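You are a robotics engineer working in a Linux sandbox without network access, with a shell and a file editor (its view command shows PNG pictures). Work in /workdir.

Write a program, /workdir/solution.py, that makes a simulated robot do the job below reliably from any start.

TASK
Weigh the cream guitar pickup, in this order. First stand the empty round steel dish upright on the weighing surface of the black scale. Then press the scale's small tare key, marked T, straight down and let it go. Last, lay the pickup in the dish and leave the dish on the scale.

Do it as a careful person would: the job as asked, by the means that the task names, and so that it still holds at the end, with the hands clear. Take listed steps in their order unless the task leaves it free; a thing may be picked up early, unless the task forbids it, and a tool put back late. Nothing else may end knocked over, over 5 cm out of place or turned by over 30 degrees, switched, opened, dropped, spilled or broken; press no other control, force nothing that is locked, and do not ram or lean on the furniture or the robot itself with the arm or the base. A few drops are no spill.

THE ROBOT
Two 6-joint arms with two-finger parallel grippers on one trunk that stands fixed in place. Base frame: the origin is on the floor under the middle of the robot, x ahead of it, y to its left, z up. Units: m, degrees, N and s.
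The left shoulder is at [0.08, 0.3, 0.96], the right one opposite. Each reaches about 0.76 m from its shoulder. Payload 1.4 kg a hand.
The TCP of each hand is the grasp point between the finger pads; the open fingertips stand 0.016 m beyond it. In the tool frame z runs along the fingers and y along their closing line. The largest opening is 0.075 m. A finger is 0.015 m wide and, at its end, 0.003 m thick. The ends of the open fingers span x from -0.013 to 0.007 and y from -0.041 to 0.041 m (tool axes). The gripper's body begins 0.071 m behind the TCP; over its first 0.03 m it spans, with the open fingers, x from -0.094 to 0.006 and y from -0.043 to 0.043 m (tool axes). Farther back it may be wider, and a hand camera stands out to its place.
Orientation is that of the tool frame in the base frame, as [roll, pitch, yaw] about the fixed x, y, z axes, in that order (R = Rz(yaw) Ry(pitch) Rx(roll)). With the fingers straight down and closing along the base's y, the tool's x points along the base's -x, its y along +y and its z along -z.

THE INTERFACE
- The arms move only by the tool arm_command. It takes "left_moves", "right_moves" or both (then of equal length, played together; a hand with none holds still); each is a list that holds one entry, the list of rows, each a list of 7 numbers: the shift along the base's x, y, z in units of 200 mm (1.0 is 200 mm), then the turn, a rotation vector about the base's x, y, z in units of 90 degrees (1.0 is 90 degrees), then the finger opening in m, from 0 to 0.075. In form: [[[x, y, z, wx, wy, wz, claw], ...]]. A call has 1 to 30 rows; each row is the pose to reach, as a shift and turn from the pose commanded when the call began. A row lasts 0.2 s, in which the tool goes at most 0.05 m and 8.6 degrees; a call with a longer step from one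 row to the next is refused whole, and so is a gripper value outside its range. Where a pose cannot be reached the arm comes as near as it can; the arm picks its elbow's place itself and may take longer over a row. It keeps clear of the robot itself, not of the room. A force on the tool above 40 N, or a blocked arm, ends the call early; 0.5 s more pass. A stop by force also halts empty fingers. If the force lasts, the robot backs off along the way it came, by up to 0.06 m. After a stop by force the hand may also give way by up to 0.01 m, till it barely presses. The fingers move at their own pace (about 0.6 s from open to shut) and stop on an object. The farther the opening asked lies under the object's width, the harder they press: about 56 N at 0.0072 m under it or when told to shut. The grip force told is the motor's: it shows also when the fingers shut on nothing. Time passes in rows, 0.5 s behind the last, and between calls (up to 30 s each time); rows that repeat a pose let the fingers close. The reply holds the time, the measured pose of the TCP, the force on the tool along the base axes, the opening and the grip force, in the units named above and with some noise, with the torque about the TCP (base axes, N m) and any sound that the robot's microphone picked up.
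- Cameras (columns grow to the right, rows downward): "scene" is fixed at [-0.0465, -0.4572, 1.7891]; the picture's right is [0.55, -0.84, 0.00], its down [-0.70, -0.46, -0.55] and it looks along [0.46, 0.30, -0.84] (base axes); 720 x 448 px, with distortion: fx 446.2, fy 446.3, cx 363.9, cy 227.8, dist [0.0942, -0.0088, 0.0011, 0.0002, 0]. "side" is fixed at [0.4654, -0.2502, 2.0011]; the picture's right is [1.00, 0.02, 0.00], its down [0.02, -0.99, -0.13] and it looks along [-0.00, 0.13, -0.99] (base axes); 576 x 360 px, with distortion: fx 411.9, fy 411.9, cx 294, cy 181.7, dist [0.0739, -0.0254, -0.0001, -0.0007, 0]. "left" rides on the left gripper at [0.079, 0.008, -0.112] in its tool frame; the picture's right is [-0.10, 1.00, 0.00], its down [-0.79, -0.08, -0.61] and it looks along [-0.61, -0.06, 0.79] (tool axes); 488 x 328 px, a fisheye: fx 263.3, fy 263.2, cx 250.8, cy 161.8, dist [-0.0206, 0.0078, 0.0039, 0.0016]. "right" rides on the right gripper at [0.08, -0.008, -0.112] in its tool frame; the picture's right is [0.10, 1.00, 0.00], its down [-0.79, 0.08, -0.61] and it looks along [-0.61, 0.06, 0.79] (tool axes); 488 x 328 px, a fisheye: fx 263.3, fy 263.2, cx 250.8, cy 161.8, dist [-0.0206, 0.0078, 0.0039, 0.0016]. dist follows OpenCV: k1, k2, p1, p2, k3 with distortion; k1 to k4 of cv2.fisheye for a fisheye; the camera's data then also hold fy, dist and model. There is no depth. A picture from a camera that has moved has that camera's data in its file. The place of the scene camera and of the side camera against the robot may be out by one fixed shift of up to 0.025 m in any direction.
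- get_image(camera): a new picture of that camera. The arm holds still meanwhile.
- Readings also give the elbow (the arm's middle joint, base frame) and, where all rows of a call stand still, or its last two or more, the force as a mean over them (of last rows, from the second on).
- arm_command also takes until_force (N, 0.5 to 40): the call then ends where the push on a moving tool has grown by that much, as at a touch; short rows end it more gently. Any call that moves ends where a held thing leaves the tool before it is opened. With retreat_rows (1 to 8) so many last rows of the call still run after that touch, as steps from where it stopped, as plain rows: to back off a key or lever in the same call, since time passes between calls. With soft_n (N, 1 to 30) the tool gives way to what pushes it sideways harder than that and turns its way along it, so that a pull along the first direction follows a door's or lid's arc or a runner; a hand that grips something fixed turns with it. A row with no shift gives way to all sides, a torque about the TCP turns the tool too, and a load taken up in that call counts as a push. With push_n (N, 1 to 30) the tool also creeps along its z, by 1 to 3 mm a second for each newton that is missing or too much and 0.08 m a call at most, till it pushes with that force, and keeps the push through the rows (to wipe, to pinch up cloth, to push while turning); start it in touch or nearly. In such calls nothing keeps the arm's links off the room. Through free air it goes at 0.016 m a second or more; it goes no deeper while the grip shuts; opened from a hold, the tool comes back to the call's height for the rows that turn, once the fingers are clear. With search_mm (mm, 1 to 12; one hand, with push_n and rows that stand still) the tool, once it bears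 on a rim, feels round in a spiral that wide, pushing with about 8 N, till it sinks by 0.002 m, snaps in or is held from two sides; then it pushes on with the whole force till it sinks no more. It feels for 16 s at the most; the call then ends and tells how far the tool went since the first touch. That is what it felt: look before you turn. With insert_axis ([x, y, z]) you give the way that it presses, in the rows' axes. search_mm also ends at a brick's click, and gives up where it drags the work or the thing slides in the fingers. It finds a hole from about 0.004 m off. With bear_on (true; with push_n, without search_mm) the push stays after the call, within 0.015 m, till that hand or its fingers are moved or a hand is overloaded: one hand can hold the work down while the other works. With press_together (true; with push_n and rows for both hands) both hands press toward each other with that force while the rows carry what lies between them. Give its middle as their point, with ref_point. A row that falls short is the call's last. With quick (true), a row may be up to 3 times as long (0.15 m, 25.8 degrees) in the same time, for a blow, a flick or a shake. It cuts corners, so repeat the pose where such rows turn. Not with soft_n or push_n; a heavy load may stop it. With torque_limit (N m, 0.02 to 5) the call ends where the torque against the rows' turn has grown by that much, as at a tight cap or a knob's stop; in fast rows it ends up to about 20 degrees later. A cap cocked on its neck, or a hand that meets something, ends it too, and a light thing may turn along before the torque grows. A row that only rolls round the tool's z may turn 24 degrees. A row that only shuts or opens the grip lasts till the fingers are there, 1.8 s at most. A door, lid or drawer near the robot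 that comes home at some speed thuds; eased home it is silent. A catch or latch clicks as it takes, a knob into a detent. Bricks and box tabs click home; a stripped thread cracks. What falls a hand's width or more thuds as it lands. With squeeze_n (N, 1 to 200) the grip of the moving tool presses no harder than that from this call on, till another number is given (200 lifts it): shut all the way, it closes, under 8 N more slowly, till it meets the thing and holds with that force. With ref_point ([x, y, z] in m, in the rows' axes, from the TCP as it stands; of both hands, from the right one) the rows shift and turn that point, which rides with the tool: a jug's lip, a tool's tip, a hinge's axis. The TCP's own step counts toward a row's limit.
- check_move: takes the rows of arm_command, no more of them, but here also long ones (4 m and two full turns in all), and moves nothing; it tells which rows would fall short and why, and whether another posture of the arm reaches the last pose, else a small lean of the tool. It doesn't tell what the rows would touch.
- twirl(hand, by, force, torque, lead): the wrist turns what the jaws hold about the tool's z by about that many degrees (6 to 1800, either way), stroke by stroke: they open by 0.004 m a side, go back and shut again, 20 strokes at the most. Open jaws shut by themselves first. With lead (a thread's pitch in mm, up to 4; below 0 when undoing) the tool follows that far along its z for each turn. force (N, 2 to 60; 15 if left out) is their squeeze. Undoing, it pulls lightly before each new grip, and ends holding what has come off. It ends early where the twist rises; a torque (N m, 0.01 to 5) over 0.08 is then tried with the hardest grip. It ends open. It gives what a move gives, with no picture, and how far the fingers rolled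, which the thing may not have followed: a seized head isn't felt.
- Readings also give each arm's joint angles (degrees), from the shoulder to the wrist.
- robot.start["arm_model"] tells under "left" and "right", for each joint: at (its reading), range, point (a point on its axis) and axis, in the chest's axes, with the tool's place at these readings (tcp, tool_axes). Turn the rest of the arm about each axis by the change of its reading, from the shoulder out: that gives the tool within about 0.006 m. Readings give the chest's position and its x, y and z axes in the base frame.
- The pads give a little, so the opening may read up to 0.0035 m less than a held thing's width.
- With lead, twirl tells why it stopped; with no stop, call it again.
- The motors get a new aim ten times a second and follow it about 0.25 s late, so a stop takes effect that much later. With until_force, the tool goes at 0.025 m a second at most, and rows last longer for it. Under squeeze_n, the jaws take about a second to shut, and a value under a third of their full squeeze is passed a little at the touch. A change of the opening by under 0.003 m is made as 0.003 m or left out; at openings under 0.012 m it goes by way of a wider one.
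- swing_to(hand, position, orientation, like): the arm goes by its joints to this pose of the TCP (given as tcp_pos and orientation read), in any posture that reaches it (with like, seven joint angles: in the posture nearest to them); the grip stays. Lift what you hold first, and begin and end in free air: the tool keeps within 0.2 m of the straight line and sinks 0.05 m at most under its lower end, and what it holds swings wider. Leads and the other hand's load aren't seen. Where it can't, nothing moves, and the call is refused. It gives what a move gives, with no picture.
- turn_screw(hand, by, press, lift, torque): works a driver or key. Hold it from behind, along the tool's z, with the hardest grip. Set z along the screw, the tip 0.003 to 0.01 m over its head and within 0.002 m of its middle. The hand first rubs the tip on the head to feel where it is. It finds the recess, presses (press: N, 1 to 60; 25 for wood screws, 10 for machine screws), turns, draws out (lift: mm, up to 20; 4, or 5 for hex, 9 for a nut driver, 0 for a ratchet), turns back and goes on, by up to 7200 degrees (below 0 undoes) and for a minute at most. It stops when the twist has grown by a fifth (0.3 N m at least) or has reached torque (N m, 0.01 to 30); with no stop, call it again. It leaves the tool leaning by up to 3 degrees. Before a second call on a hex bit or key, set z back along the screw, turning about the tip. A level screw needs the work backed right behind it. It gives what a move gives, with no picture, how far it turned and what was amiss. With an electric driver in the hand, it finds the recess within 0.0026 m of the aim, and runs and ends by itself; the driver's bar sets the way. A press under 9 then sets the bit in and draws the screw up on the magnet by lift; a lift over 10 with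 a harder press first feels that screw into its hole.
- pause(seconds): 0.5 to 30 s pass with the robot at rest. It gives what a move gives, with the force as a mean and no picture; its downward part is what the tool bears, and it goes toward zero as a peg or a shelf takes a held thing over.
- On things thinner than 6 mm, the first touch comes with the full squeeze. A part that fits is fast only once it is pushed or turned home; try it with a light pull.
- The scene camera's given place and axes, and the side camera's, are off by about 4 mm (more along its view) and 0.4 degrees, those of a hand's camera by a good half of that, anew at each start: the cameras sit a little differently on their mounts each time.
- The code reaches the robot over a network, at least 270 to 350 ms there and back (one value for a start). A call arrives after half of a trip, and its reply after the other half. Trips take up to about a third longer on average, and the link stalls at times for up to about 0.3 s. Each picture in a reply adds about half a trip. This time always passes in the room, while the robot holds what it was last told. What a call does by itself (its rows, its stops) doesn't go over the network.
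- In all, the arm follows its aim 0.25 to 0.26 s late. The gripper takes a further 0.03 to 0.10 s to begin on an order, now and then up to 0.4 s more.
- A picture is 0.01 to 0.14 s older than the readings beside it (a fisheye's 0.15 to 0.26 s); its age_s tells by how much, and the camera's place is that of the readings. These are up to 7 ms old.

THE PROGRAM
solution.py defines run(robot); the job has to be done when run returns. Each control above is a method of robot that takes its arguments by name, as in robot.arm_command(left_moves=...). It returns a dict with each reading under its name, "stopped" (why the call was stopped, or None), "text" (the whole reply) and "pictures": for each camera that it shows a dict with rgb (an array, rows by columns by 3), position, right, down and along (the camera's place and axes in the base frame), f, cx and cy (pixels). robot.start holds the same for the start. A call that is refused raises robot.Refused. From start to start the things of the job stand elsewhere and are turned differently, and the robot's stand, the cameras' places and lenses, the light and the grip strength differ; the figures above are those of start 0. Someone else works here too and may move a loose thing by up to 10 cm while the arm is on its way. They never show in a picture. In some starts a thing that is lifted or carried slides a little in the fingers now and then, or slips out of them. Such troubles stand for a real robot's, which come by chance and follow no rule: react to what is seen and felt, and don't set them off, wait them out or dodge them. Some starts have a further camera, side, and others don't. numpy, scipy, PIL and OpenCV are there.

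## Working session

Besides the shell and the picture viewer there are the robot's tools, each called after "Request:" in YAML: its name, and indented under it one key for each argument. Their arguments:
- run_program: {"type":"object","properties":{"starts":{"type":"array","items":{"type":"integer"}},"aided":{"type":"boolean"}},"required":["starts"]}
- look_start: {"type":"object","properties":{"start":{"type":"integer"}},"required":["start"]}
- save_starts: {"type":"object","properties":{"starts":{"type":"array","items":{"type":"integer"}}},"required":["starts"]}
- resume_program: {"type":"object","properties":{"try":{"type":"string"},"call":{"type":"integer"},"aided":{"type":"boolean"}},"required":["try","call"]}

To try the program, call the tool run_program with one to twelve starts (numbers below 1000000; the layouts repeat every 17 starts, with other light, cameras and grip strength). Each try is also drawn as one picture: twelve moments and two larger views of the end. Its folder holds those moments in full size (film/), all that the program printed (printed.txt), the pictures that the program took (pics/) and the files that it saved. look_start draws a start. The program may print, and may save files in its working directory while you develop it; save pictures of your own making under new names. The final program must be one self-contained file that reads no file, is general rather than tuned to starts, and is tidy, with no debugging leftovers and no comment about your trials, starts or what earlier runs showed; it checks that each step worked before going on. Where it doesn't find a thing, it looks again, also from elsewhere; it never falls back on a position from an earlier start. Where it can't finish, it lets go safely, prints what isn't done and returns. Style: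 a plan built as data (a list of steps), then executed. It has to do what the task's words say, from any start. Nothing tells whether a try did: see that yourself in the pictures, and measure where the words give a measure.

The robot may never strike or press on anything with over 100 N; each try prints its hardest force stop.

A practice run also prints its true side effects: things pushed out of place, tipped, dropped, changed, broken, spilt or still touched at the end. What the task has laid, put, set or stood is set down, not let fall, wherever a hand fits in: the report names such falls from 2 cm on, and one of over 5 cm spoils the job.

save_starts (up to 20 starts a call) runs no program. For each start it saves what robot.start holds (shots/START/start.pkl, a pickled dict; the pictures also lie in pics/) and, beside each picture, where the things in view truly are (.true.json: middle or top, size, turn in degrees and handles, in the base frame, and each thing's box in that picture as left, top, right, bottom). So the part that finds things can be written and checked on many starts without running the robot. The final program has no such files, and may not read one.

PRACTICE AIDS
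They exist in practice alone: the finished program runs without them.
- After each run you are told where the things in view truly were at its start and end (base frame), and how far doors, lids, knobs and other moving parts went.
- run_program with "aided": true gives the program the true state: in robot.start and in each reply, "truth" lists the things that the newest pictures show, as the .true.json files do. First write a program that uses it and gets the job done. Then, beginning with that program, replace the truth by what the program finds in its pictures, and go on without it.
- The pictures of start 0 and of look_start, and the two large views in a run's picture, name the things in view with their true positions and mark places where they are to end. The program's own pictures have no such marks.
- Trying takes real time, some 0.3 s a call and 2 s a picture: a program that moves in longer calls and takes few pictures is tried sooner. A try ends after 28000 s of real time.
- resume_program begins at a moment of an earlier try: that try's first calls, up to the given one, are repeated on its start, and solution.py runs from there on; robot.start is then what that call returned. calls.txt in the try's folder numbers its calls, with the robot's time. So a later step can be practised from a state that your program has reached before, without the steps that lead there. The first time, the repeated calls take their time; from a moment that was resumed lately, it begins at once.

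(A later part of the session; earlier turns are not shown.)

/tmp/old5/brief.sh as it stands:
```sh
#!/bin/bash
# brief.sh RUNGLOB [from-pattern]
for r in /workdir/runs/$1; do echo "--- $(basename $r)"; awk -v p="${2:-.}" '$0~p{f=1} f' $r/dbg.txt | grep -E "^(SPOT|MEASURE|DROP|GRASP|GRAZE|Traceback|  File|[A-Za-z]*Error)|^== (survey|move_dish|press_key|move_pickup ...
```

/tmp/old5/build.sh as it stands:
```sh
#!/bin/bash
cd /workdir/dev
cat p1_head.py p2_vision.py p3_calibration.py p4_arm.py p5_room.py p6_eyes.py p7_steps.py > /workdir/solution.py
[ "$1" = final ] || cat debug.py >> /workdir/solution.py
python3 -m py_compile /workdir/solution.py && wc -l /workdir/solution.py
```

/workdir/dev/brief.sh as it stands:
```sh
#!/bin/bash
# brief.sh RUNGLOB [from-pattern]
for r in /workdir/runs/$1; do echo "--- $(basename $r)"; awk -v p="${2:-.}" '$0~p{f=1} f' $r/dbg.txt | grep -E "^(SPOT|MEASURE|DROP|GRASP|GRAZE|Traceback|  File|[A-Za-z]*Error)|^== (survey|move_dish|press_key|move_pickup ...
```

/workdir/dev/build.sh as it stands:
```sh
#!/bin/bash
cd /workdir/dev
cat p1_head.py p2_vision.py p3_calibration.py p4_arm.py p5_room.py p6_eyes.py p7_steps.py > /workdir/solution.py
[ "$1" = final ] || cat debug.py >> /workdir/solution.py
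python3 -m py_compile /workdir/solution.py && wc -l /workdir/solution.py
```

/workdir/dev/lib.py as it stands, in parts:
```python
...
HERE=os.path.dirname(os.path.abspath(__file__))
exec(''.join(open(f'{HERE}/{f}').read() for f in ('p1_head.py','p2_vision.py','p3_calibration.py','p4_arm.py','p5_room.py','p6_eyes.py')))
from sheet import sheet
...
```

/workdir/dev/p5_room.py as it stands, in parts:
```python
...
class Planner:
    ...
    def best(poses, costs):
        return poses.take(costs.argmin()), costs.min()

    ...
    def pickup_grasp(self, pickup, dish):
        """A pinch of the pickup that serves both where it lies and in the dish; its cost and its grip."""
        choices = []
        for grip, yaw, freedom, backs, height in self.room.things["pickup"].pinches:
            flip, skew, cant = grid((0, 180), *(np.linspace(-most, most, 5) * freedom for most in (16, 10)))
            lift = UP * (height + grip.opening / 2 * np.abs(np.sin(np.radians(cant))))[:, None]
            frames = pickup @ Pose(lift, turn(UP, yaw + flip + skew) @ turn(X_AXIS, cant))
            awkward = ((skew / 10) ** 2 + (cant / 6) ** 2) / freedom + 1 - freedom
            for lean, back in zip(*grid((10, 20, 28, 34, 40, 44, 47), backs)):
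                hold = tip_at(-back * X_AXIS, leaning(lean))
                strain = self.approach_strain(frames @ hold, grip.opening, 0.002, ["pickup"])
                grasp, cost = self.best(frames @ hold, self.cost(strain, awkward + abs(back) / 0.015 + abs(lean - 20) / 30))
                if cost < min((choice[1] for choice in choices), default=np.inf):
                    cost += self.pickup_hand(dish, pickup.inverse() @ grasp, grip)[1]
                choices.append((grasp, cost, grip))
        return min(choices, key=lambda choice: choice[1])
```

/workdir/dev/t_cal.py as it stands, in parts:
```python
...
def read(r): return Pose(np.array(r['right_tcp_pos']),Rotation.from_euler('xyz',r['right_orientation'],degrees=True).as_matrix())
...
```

View /workdir/runs/028_start169/film.png

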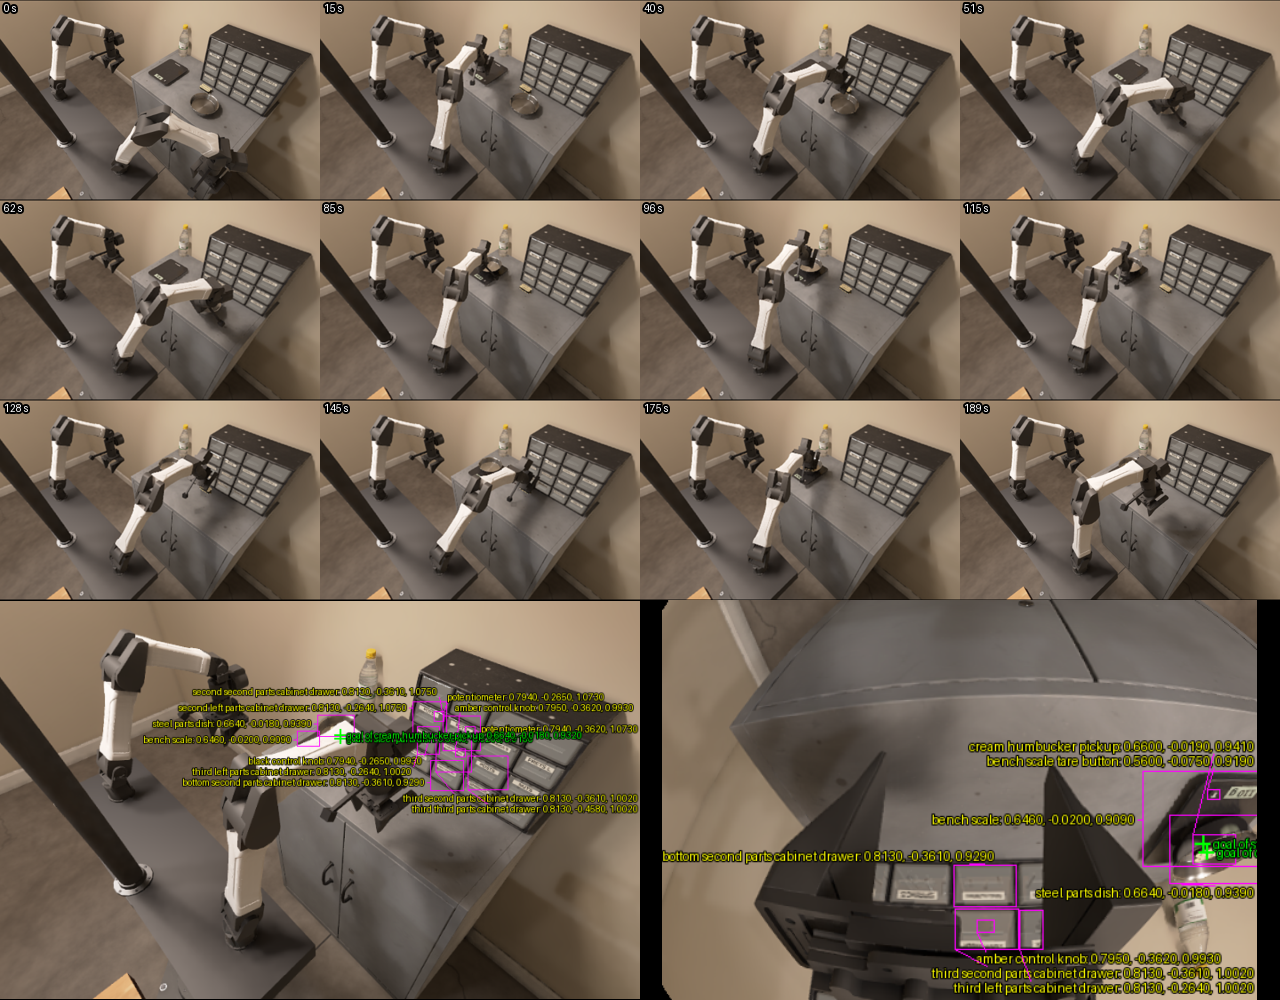

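Request:
run_program:
  starts: [170,171,176]
  aided: true

```text
start 170: the program ran to its end; ended at 460 s after 165 calls; force stops 0; side effects: cream humbucker pickup was let fall 5 cm into its place; picture: runs/029_start170/film.png
truly, at the start (base frame, m): steel parts dish middle [0.529, -0.377, 0.921], turned -102.0 degrees; bench scale pan top [0.608, 0.03, 0.918], turned -90.0 degrees; bench scale tare button middle [0.504, -0.025, 0.919], slid to -0.0 (shut 0.0, open 0.002); cream humbucker pickup middle [0.644, -0.17, 0.909], turned 64.0 degrees; parts dish top [0.529, -0.377, 0.914], turned -102.0 degrees; bench scale middle [0.59, 0.03, 0.909], turned -90.0 degrees
truly, at the end (base frame, m): steel parts dish middle [0.614, 0.034, 0.939], turned -41.0 degrees; bench scale pan top [0.608, 0.03, 0.918], turned -90.0 degrees; bench scale tare button middle [0.504, -0.025, 0.919], slid to -0.0 (shut 0.0, open 0.002); cream humbucker pickup middle [0.697, -0.089, 0.909], turned 153.0 degrees; parts dish top [0.614, 0.034, 0.932], turned -41.0 degrees; bench scale middle [0.59, 0.03, 0.909], turned -90.0 degrees; amber control knob middle [0.795, -0.362, 0.993], turned -180.0 degrees; neck screw middle [0.778, -0.268, 0.915], turned -171.0 degrees; third second parts cabinet drawer middle [0.813, -0.361, 1.002], slid to 0.0 (shut 0.0, open 0.125); second second parts cabinet drawer middle [0.813, -0.361, 1.075], slid to 0.0 (shut 0.0, open 0.125); third left parts cabinet drawer middle [0.813, -0.264, 1.002], slid to -0.0 (shut 0.0, open 0.125); second left parts cabinet drawer middle [0.813, -0.264, 1.075], slid to 0.0 (shut 0.0, open 0.125); bottom second parts cabinet drawer middle [0.813, -0.361, 0.929], slid to 0.0 (shut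 0.0, open 0.125); third third parts cabinet drawer middle [0.813, -0.458, 1.002], slid to 0.0 (shut 0.0, open 0.125); second third parts cabinet drawer middle [0.813, -0.458, 1.075], slid to 0.0 (shut 0.0, open 0.125); top second parts cabinet drawer middle [0.813, -0.361, 1.148], slid to 0.0 (shut 0.0, open 0.125)
truly, parts that move: bench scale tare button slides from 0 (shut) to 2 (open) mm: -0 at the start, -0 to 2 on the way, -0 at the end; third second parts cabinet drawer slides from 0 (shut) to 125 (open) mm: 0 at the start, 0 to 0 on the way, 0 at the end; second second parts cabinet drawer slides from 0 (shut) to 125 (open) mm: 0 at the start, 0 to 0 on the way, 0 at the end; third left parts cabinet drawer slides from 0 (shut) to 125 (open) mm: 0 at the start, 0 to 0 on the way, -0 at the end; second left parts cabinet drawer slides from 0 (shut) to 125 (open) mm: 0 at the start, 0 to 0 on the way, 0 at the end; bottom second parts cabinet drawer slides from 0 (shut) to 125 (open) mm: 0 at the start, 0 to 0 on the way, 0 at the end; bottom left parts cabinet drawer slides from 0 (shut) to 125 (open) mm: 0 at the start, 0 to 0 on the way, 0 at the end; top left parts cabinet drawer slides from 0 (shut) to 125 (open) mm: 0 at the start, 0 to 0 on the way, 0 at the end
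Trying to lay the pickup in the dish: dropped.
Trying to lay the pickup in the dish: dropped.
Trying to lay the pickup in the dish: dropped.
Trying to lay the pickup in the dish: there is no way to take the pickup.
Trying to lay the pickup in the dish: there is no way to take the pickup.
Trying to lay the pickup in the dish: there is no way to take the pickup.
Trying to lay the pickup in the dish: there is no way to take the pickup.
Trying to lay the pickup in the dish: there is no way to take the pickup.
Trying to lay the pickup in the dish: there is no way to take the pickup.
Trying to lay the pickup in the dish: there is no way to take the pickup.
Trying to lay the pickup in the dish: there is no way to take the pickup.
Trying to lay the pickup in the dish: there is no way to take the pickup.
Trying to lay the pickup in the dish: there is no way to take the pickup.
Trying to lay the pickup in the dish: there is no way to take the pickup.
Trying to lay the pickup in the dish: there is no way to take the pickup.
Trying to lay the pickup in the dish: there is no way to take the pickup.
Not done: lay the pickup in the dish

start 171: the program ran to its end; ended at 668 s after 238 calls; force stops 0; side effects: none; picture: runs/029_start171/film.png
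truly, at the start (base frame, m): steel parts dish middle [0.636, -0.367, 0.921], turned -14.0 degrees; bench scale pan top [0.608, 0.016, 0.918], turned -90.0 degrees; bench scale tare button middle [0.504, -0.039, 0.919], slid to -0.0 (shut 0.0, open 0.002); cream humbucker pickup middle [0.687, -0.21, 0.909], turned 98.0 degrees; parts dish top [0.636, -0.367, 0.914], turned -14.0 degrees; bench scale middle [0.59, 0.016, 0.909], turned -90.0 degrees
truly, at the end (base frame, m): steel parts dish middle [0.61, 0.022, 0.939], turned 46.0 degrees; bench scale pan top [0.608, 0.016, 0.918], turned -90.0 degrees; bench scale tare button middle [0.504, -0.039, 0.919], slid to -0.0 (shut 0.0, open 0.002); cream humbucker pickup middle [0.62, 0.027, 0.941], turned 123.0 degrees; parts dish top [0.61, 0.022, 0.932], turned 46.0 degrees; bench scale middle [0.59, 0.016, 0.909], turned -90.0 degrees; amber control knob middle [0.794, -0.362, 0.993], turned 180.0 degrees; potentiometer middle [0.794, -0.362, 1.073], turned 180.0 degrees; potentiometer middle [0.794, -0.265, 1.073], turned 180.0 degrees; black control knob middle [0.794, -0.265, 0.993], turned 180.0 degrees; neck screw middle [0.778, -0.268, 0.915], turned -171.0 degrees; third second parts cabinet drawer middle [0.813, -0.361, 1.002], slid to -0.0 (shut 0.0, open 0.125); second second parts cabinet drawer middle [0.813, -0.361, 1.075], slid to 0.0 (shut 0.0, open 0.125); third left parts cabinet drawer middle [0.813, -0.264, 1.002], slid to -0.0 (shut 0.0, open 0.125); bottom second parts cabinet drawer middle [0.813, -0.361, 0.929], slid to 0.0 (shut 0.0, open 0.125); second left parts cabinet drawer middle [0.813, -0.264, 1.075], slid to 0.0 (shut 0.0, open 0.125)
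truly, parts that move: bench scale tare button slides from 0 (shut) to 2 (open) mm: -0 at the start, -0 to 2 on the way, -0 at the end; third second parts cabinet drawer slides from 0 (shut) to 125 (open) mm: 0 at the start, 0 to 0 on the way, -0 at the end; second second parts cabinet drawer slides from 0 (shut) to 125 (open) mm: 0 at the start, 0 to 0 on the way, 0 at the end; third left parts cabinet drawer slides from 0 (shut) to 125 (open) mm: 0 at the start, 0 to 0 on the way, -0 at the end; second left parts cabinet drawer slides from 0 (shut) to 125 (open) mm: 0 at the start, 0 to 0 on the way, 0 at the end; bottom second parts cabinet drawer slides from 0 (shut) to 125 (open) mm: 0 at the start, 0 to 0 on the way, 0 at the end; bottom left parts cabinet drawer slides from 0 (shut) to 125 (open) mm: 0 at the start, 0 to 0 on the way, -0 at the end; top left parts cabinet drawer slides from 0 (shut) to 125 (open) mm: 0 at the start, 0 to 0 on the way, 0 at the end
Trying to lay the pickup in the dish: the pickup is not where it was.
Trying to lay the pickup in the dish: dropped.
Trying to lay the pickup in the dish: dropped.
Trying to lay the pickup in the dish: the fingers do not hold the pickup.
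Trying to lay the pickup in the dish: dropped.
Trying to lay the pickup in the dish: dropped.
Trying to lay the pickup in the dish: the move ended early: stopped in row 5 (right hand): the held thing left the tool; the commanded pose is now the measured one.
Done: the pickup lies in the dish on the tared scale.

start 176: the program ran to its end; ended at 548 s after 202 calls; force stops 0; side effects: none; picture: runs/029_start176/film.png
truly, at the start (base frame, m): steel parts dish middle [0.628, -0.339, 0.921], turned -91.0 degrees; bench scale pan top [0.608, 0.014, 0.918], turned -90.0 degrees; bench scale tare button middle [0.504, -0.041, 0.919], slid to -0.0 (shut 0.0, open 0.002); cream humbucker pickup middle [0.692, -0.163, 0.909], turned -100.0 degrees; parts dish top [0.628, -0.339, 0.914], turned -91.0 degrees; bench scale middle [0.59, 0.014, 0.909], turned -90.0 degrees; black control knob middle [0.794, -0.265, 0.993], turned -180.0 degrees; amber control knob middle [0.795, -0.362, 0.993], turned -180.0 degrees; bottom left parts cabinet drawer middle [0.813, -0.264, 0.929], slid to 0.0 (shut 0.0, open 0.125); bottom second parts cabinet drawer middle [0.813, -0.361, 0.929], slid to 0.0 (shut 0.0, open 0.125); third left parts cabinet drawer middle [0.813, -0.264, 1.002], slid to 0.0 (shut 0.0, open 0.125); third second parts cabinet drawer middle [0.813, -0.361, 1.002], slid to 0.0 (shut 0.0, open 0.125); potentiometer middle [0.794, -0.265, 1.073], turned 180.0 degrees; right cupboard door middle [0.457, -0.425, 0.47], turned to 0.0 degrees (shut 0.0, open 105.0); potentiometer middle [0.794, -0.362, 1.073], turned 180.0 degrees; tremolo spring middle [0.8, -0.482, 0.916], turned -171.0 degrees
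truly, at the end (base frame, m): steel parts dish middle [0.61, 0.016, 0.939], turned -45.0 degrees; bench scale pan top [0.608, 0.014, 0.918], turned -90.0 degrees; bench scale tare button middle [0.504, -0.041, 0.919], slid to -0.0 (shut 0.0, open 0.002); cream humbucker pickup middle [0.612, 0.018, 0.941], turned 30.0 degrees; parts dish top [0.61, 0.016, 0.932], turned -45.0 degrees; bench scale middle [0.59, 0.014, 0.909], turned -90.0 degrees; potentiometer middle [0.794, -0.362, 1.073], turned 180.0 degrees; amber control knob middle [0.795, -0.362, 0.993], turned -180.0 degrees; potentiometer middle [0.794, -0.265, 1.073], turned 180.0 degrees; black control knob middle [0.794, -0.265, 0.993], turned -180.0 degrees; pickup height spring middle [0.801, -0.435, 1.062], turned -171.0 degrees; third second parts cabinet drawer middle [0.813, -0.361, 1.002], slid to 0.0 (shut 0.0, open 0.125); second second parts cabinet drawer middle [0.813, -0.361, 1.075], slid to 0.0 (shut 0.0, open 0.125); third left parts cabinet drawer middle [0.813, -0.264, 1.002], slid to -0.0 (shut 0.0, open 0.125); bottom second parts cabinet drawer middle [0.813, -0.361, 0.929], slid to 0.0 (shut 0.0, open 0.125); third third parts cabinet drawer middle [0.813, -0.458, 1.002], slid to 0.0 (shut 0.0, open 0.125)
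truly, parts that move: bench scale tare button slides from 0 (shut) to 2 (open) mm: -0 at the start, -0 to 2 on the way, -0 at the end; bottom left parts cabinet drawer slides from 0 (shut) to 125 (open) mm: 0 at the start, 0 to 0 on the way, -0 at the end; bottom second parts cabinet drawer slides from 0 (shut) to 125 (open) mm: 0 at the start, 0 to 0 on the way, 0 at the end; third left parts cabinet drawer slides from 0 (shut) to 125 (open) mm: 0 at the start, 0 to 0 on the way, -0 at the end; third second parts cabinet drawer slides from 0 (shut) to 125 (open) mm: 0 at the start, 0 to 0 on the way, 0 at the end; right cupboard door turns from 0 (shut) to 105 (open) degrees: 0 at the start, 0 to 0 on the way, 0 at the end; second left parts cabinet drawer slides from 0 (shut) to 125 (open) mm: 0 at the start, 0 to 0 on the way, 0 at the end; second second parts cabinet drawer slides from 0 (shut) to 125 (open) mm: 0 at the start, 0 to 0 on the way, 0 at the end
Trying to lay the pickup in the dish: dropped.
Trying to lay the pickup in the dish: dropped.
Trying to lay the pickup in the dish: dropped.
Trying to lay the pickup in the dish: dropped.
Trying to lay the pickup in the dish: dropped.
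Done: the pickup lies in the dish on the tared scale.
```

```bash
cd /workdir/dev; ./brief.sh "029_*" "== move_pickup" | awk '!seen[$0]++' | head -120
```

```text
--- 029_start170
SPOT pickup [ 655.2 -173.8  903.9] 62.9 score 0.83  ERR [-1.3 -2.4  0. ] true tilt 0
GRASP cost 2.7 opening=0.075
MEASURE #63 pickup score 0.81 [ 657.4 -173.1  903.9] tilt 0.0 ERR [ 0.8 -1.8  0. ] true tilt 0
GRAZE score 0.63 shift in camera axes [-1.3  1.9 -1.6]
DROP-TOOK gap 66.5
DROP at [ 567.9 -261.2  930.7] roll 94 of 113
== move_pickup TROUBLE dropped
SPOT pickup [ 573.9 -241.5  903.9] 162.1 score 0.79  ERR [-2.6 -1.3  0. ] true tilt 0
GRASP cost 2.4 opening=0.058
MEASURE #92 pickup score 0.82 [ 572.3 -241.9  903.9] tilt 0.0 ERR [-4.2 -1.7  0. ] true tilt 0
DROP-TOOK gap 34.7
DROP at [ 656.8 -208.9  972.3] roll -88 of 169
SPOT pickup [ 703.9 -204.7  903.9] 38.5 score 0.88  ERR [-1.6 -2.3  0. ] true tilt 0
GRASP cost inf opening=0.075
GRASP cost 3.7 opening=0.058
MEASURE #112 pickup score 0.83 [ 709.5 -202.2  903.9] tilt 0.0 ERR [3.9 0.2 0. ] true tilt 0
DROP at [ 693.4 -117.7  966. ] roll 85 of 248
SPOT pickup [711.5 -90.  903.9] 153.6 score 0.84  ERR [1.9 0.4 0. ] true tilt 0
GRASP cost inf opening=0.058
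== move_pickup TROUBLE there is no way to take the pickup
SPOT pickup [710.2 -89.6 903.9] 153.2 score 0.88  ERR [0.6 0.8 0. ] true tilt 0
SPOT pickup [712.9 -92.8 903.9] 153.1 score 0.84  ERR [ 3.3 -2.4  0. ] true tilt 0
SPOT pickup [712.9 -89.5 903.9] 153.1 score 0.84  ERR [3.3 0.9 0. ] true tilt 0
SPOT pickup [710.3 -89.4 903.9] 153.8 score 0.88  ERR [0.7 1.  0. ] true tilt 0
SPOT pickup [713.9 -93.1 903.9] 152.6 score 0.83  ERR [ 4.3 -2.7  0. ] true tilt 0
SPOT pickup [712.8 -89.4 903.9] 153.4 score 0.85  ERR [3.2 1.  0. ] true tilt 0
SPOT pickup [710.3 -89.6 903.9] 153.4 score 0.88  ERR [0.7 0.8 0. ] true tilt 0
SPOT pickup [714.2 -92.8 903.9] 152.2 score 0.83  ERR [ 4.5 -2.4  0. ] true tilt 0
SPOT pickup [712.6 -89.4 903.9] 153.8 score 0.85  ERR [2.9 1.  0. ] true tilt 0
SPOT pickup [710.  -89.7 903.9] 153.5 score 0.88  ERR [0.4 0.6 0. ] true tilt 0
SPOT pickup [713.  -93.  903.9] 152.9 score 0.84  ERR [ 3.4 -2.6  0. ] true tilt 0
SPOT pickup [713.3 -89.  903.9] 153.4 score 0.84  ERR [3.7 1.4 0. ] true tilt 0
--- 029_start171
SPOT pickup [ 679.2 -202.8  903.3] 98.3 score 0.71  ERR [-2.7 -2.4  0. ] true tilt 0
GRASP cost 1.6 opening=0.075
== move_pickup TROUBLE the pickup is not where it was
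SPOT pickup [ 679.3 -113.1  902.1] 100.0 score 0.85  ERR [1.8 0.4 0. ] true tilt 0
SPOT pickup [ 680.6 -113.8  902.1] 100.4 score 0.74  ERR [ 2.5 -0.2  0. ] true tilt 0
MEASURE #65 pickup score 0.86 [ 680.8 -115.3  902.1] tilt 0.0 ERR [ 2.7 -1.6  0. ] true tilt 0
GRAZE score 0.63 shift in camera axes [ 1.   0.4 -1.1]
DROP-TOOK gap 66.8
DROP at [ 582.9 -357.   930.4] roll 86 of 210
SPOT pickup [ 578.6 -353.3  902.1] -159.6 score 0.83 SIDE ERR [-0.1 -2.9 -9. ] true tilt 91
GRASP cost 2.4 opening=0.075
MEASURE #95 pickup score 0.80 [ 579.8 -351.5  902.1] tilt 0.0 ERR [ 1.1 -1.  -9. ] true tilt 91
GRAZE score 0.64 shift in camera axes [-0.   2.   0.1]
DROP-TOOK gap 67.0
DROP at [ 667.7 -302.6  930.5] roll 6 of 2172
SPOT pickup [ 689.5 -285.5  902.1] 131.5 score 0.87  ERR [2.6 0.1 0. ] true tilt 0
GRASP cost 3.8 opening=0.075
MEASURE #118 pickup score 0.86 [ 687.4 -288.7  902.1] tilt 0.0 ERR [ 0.6 -3.1  0. ] true tilt 0
GRAZE score 0.72 shift in camera axes [2.1 1.5 0.5]
== move_pickup TROUBLE the fingers do not hold the pickup
SPOT pickup [ 698.4 -274.4  902.1] 134.7 score 0.80  ERR [ 2.5 -0.7  0. ] true tilt 0
GRASP cost 5.5 opening=0.058
MEASURE #139 pickup score 0.83 [ 697.8 -274.2  902.1] tilt 0.0 ERR [ 2.  -0.6  0. ] true tilt 0
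DROP-TOOK gap 34.6
DROP at [ 679.6 -216.   946.2] roll 85 of 260
SPOT pickup [ 698.8 -228.5  902.1] 73.4 score 0.84 BACK ERR [ 1.9 -0.9  0. ] true tilt 180
GRASP cost 3.1 opening=0.075
MEASURE #160 pickup score 0.73 [ 698.7 -227.   902.1] tilt 0.0 ERR [1.8 0.6 0. ] true tilt 180
GRAZE score 0.60 shift in camera axes [-2.4 -1.9  2.1]
DROP-TOOK gap 67.1
DROP at [ 620.5 -223.8  929.2] roll 90 of 192
SPOT pickup [ 624.8 -225.9  902.1] 158.4 score 0.80 SIDE ERR [ 0.9 -0.4 -9. ] true tilt 91
GRASP cost 0.8 opening=0.05
MEASURE #188 pickup score 0.85 [ 626.2 -226.1  902.1] tilt 0.0 ERR [ 2.3 -0.5 -9. ] true tilt 91
DROP-TOOK gap 17.4
DROP at [601.4  22.4 960.5] roll 2 of 279
== move_pickup TROUBLE the move ended early: stopped in row 5 (right hand): the held thing left the tool; the commanded pose is no
SPOT pickup [ 581.2 -200.6  902.1] 62.3 score 0.87 BACK ERR [ 0.3 -4.1  0. ] true tilt 180
GRASP cost 2.6 opening=0.075
MEASURE #206 pickup score 0.86 [ 581.7 -198.3  902.1] tilt 0.0 ERR [ 0.7 -1.8  0. ] true tilt 180
GRAZE score 0.83 shift in camera axes [-3.6 -1.   1.2]
DROP-TOOK gap 67.3
MEASURE #219 dish score 0.48 [608.9  33.7 918.1] tilt 1.1 ERR [ 3.3  3.1 -2. ] true tilt 0
SPOT dish [606.3  27.2 920.4] 0.0 score 0.50  ERR [ 1.  -2.9  0. ] true tilt 0
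SPOT pickup [519.7 143.8 902.7] 83.3 score 0.72 BACK ERR [-95.3 108.8 -32. ] true tilt 180
SPOT pickup None
--- 029_start176
SPOT pickup [ 683.9 -148.5  902.8] 80.3 score 0.69  ERR [ 4.5 -0.9  0. ] true tilt 0
GRASP cost 2.2 opening=0.075
MEASURE #56 pickup score 0.79 [ 684.6 -146.6  902.8] tilt 0.0 ERR [5.3 0.9 0. ] true tilt 0
GRAZE score 0.47 shift in camera axes [-1.5  1.8 -3. ]
DROP-TOOK gap 66.7
DROP at [ 623.8 -354.9  946.5] roll 94 of 183
SPOT pickup [ 613.6 -334.2  902.8] 35.3 score 0.83 BACK ERR [ 0.9 -2.7  0. ] true tilt 180
MEASURE #78 pickup score 0.83 [ 614.9 -333.8  902.8] tilt 0.0 ERR [ 2.2 -2.4  0. ] true tilt 180
GRAZE score 0.84 shift in camera axes [-3.3  0.7  0.2]
DROP-TOOK gap 67.5
DROP at [ 643.8 -212.9  946.4] roll 96 of 110
SPOT pickup [ 649.  -206.8  902.8] -1.5 score 0.88 BACK ERR [2.9 0.2 0. ] true tilt 180
GRASP cost 1.5 opening=0.058
MEASURE #105 pickup score 0.84 [ 648.2 -205.6  902.8] tilt 0.0 ERR [2.1 1.5 0. ] true tilt 180
DROP-TOOK gap 35.5
DROP at [ 671.1 -341.3  929.2] roll -1 of 2544
SPOT pickup [ 671.3 -342.7  902.8] 157.3 score 0.84 BACK ERR [ 3.4 -3.9  0. ] true tilt 180
MEASURE #126 pickup score 0.75 [ 669.2 -338.7  902.8] tilt 0.0 ERR [1.4 0.1 0. ] true tilt 180
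DROP at [ 672.8 -240.4  931.2] roll -0 of 2593
SPOT pickup [ 674.8 -241.2  902.8] 25.8 score 0.85 BACK ERR [3.3 1.5 0. ] true tilt 180
MEASURE #148 pickup score 0.85 [ 673.8 -241.7  902.8] tilt 0.0 ERR [2.2 1.  0. ] true tilt 180
DROP at [602.5  14.1 963. ] roll -8 of 433
SPOT pickup [ 687.9 -238.9  902.8] -158.9 score 0.86 BACK ERR [2.4 0.7 0. ] true tilt 180
MEASURE #173 pickup score 0.81 [ 687.6 -238.2  902.8] tilt 0.0 ERR [2.1 1.3 0. ] true tilt 180
MEASURE #184 dish score 0.57 [596.3  29.5 922. ] tilt 1.1 ERR [ 1.  -0.5  1.2] true tilt 0
SPOT dish [597.9  26.6 920.8] 0.0 score 0.53  ERR [ 2.8 -3.8  0. ] true tilt 0
```

```bash
cd /workdir/dev; python3 - <<'E'
import re
s=open('p5_room.py').read()
old="""                grasp, cost = self.best(frames @ hold, self.cost(strain, awkward + abs(back) / 0.015 + abs(lean - 20) / 30))
"""
new="""                dislike = awkward + abs(back) / 0.015 + abs(lean - 20) / 30
                grasp, cost = self.best(frames @ hold, self.cost(strain, dislike))
"""
assert old in s
open('p5_room.py','w').write(s.replace(old,new))
E
./build.sh; cat t_moved.py; cat lib.py
```

```text
1587 /workdir/solution.py
from lib import *
for r in sorted(glob.glob('/workdir/runs/01[1-9]*')+glob.glob('/workdir/runs/02*')):
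    if not os.path.exists(r+'/looks.pkl'): continue
    Ls=pickle.load(open(r+'/looks.pkl','rb'))
    for name in ('steel parts dish','cream humbucker pickup','bench scale'):
        prev=None
        for L in Ls:
            t=L['truth'].get(name)
            if t is None: continue
            if prev is not None and t['centre'][2]<.925 and prev['centre'][2]<.925 and np.linalg.norm(np.array(t['centre'])-prev['centre'])>.008:
                print(os.path.basename(r),L['n'],name[:12],prev['centre'][:2],'->',t['centre'][:2],'d %.3f'%np.linalg.norm(np.array(t['centre'])-prev['centre']),prev['yaw'],t['yaw'])
            prev=t
import pickle,sys,os,glob,time
HERE=os.path.dirname(os.path.abspath(__file__))
exec(''.join(open(f'{HERE}/{f}').read() for f in ('p1_head.py','p2_vision.py','p3_calibration.py','p4_arm.py','p5_room.py','p6_eyes.py')))
from sheet import sheet
np.set_printoptions(linewidth=220,suppress=True,precision=2)
def looks(run):
    d=glob.glob(f'/workdir/runs/{run}')[0]
    return pickle.load(open(d+'/looks.pkl','rb'))
def view_of(L,hide=True):
    v=View(L['picture'],Pose(*L['camera']))
    if hide:
        for part in hand_parts(L['gap']): v.hide(Pose(*L['tool']).carry(part))
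    return v
def true_pose(L,name):
    t=L['truth'].get({'dish':'steel parts dish','pickup':'cream humbucker pickup'}[name]); pan=L['truth'].get('bench scale pan')
    if t is None or 'scale' not in L['things']: return None
    return standing(*Pose(*L['things']['scale']).at(np.array(t['centre'])+PAN_MIDDLE-pan['top']-UP*{'dish':.021,'pickup':.009}[name]),t['yaw']+Pose(*L['things']['scale']).yaw)
def show(L,k=1.,dots=True):
    im=cv2.resize(L['picture']['rgb'][...,::-1],None,fx=k,fy=k,interpolation=cv2.INTER_CUBIC); v=view_of(L)
    if dots:
        for name,p in L['things'].items():
            pts=THINGS[name].points if name!='scale' else np.vstack([OUTLINE_EDGES.points[::3],KEY_TOP])
            for u in v.project(Pose(*p).carry(pts)):
                if np.abs(u).max()<2000: cv2.circle(im,tuple(((u+.5)*k).astype(int).tolist()),1,(0,255,0),-1)
    cv2.putText(im,f"#{L['n']}",(5,15),0,.5,(0,255,255),1); return im
if __name__=='__main__':
    Ls=looks(sys.argv[1]); ns=[int(a) for a in sys.argv[4:]]
    sheet([show(L,float(sys.argv[3])) for L in Ls if not ns or L['n'] in ns],'/workdir/view/s.png',int(sys.argv[2]))
```

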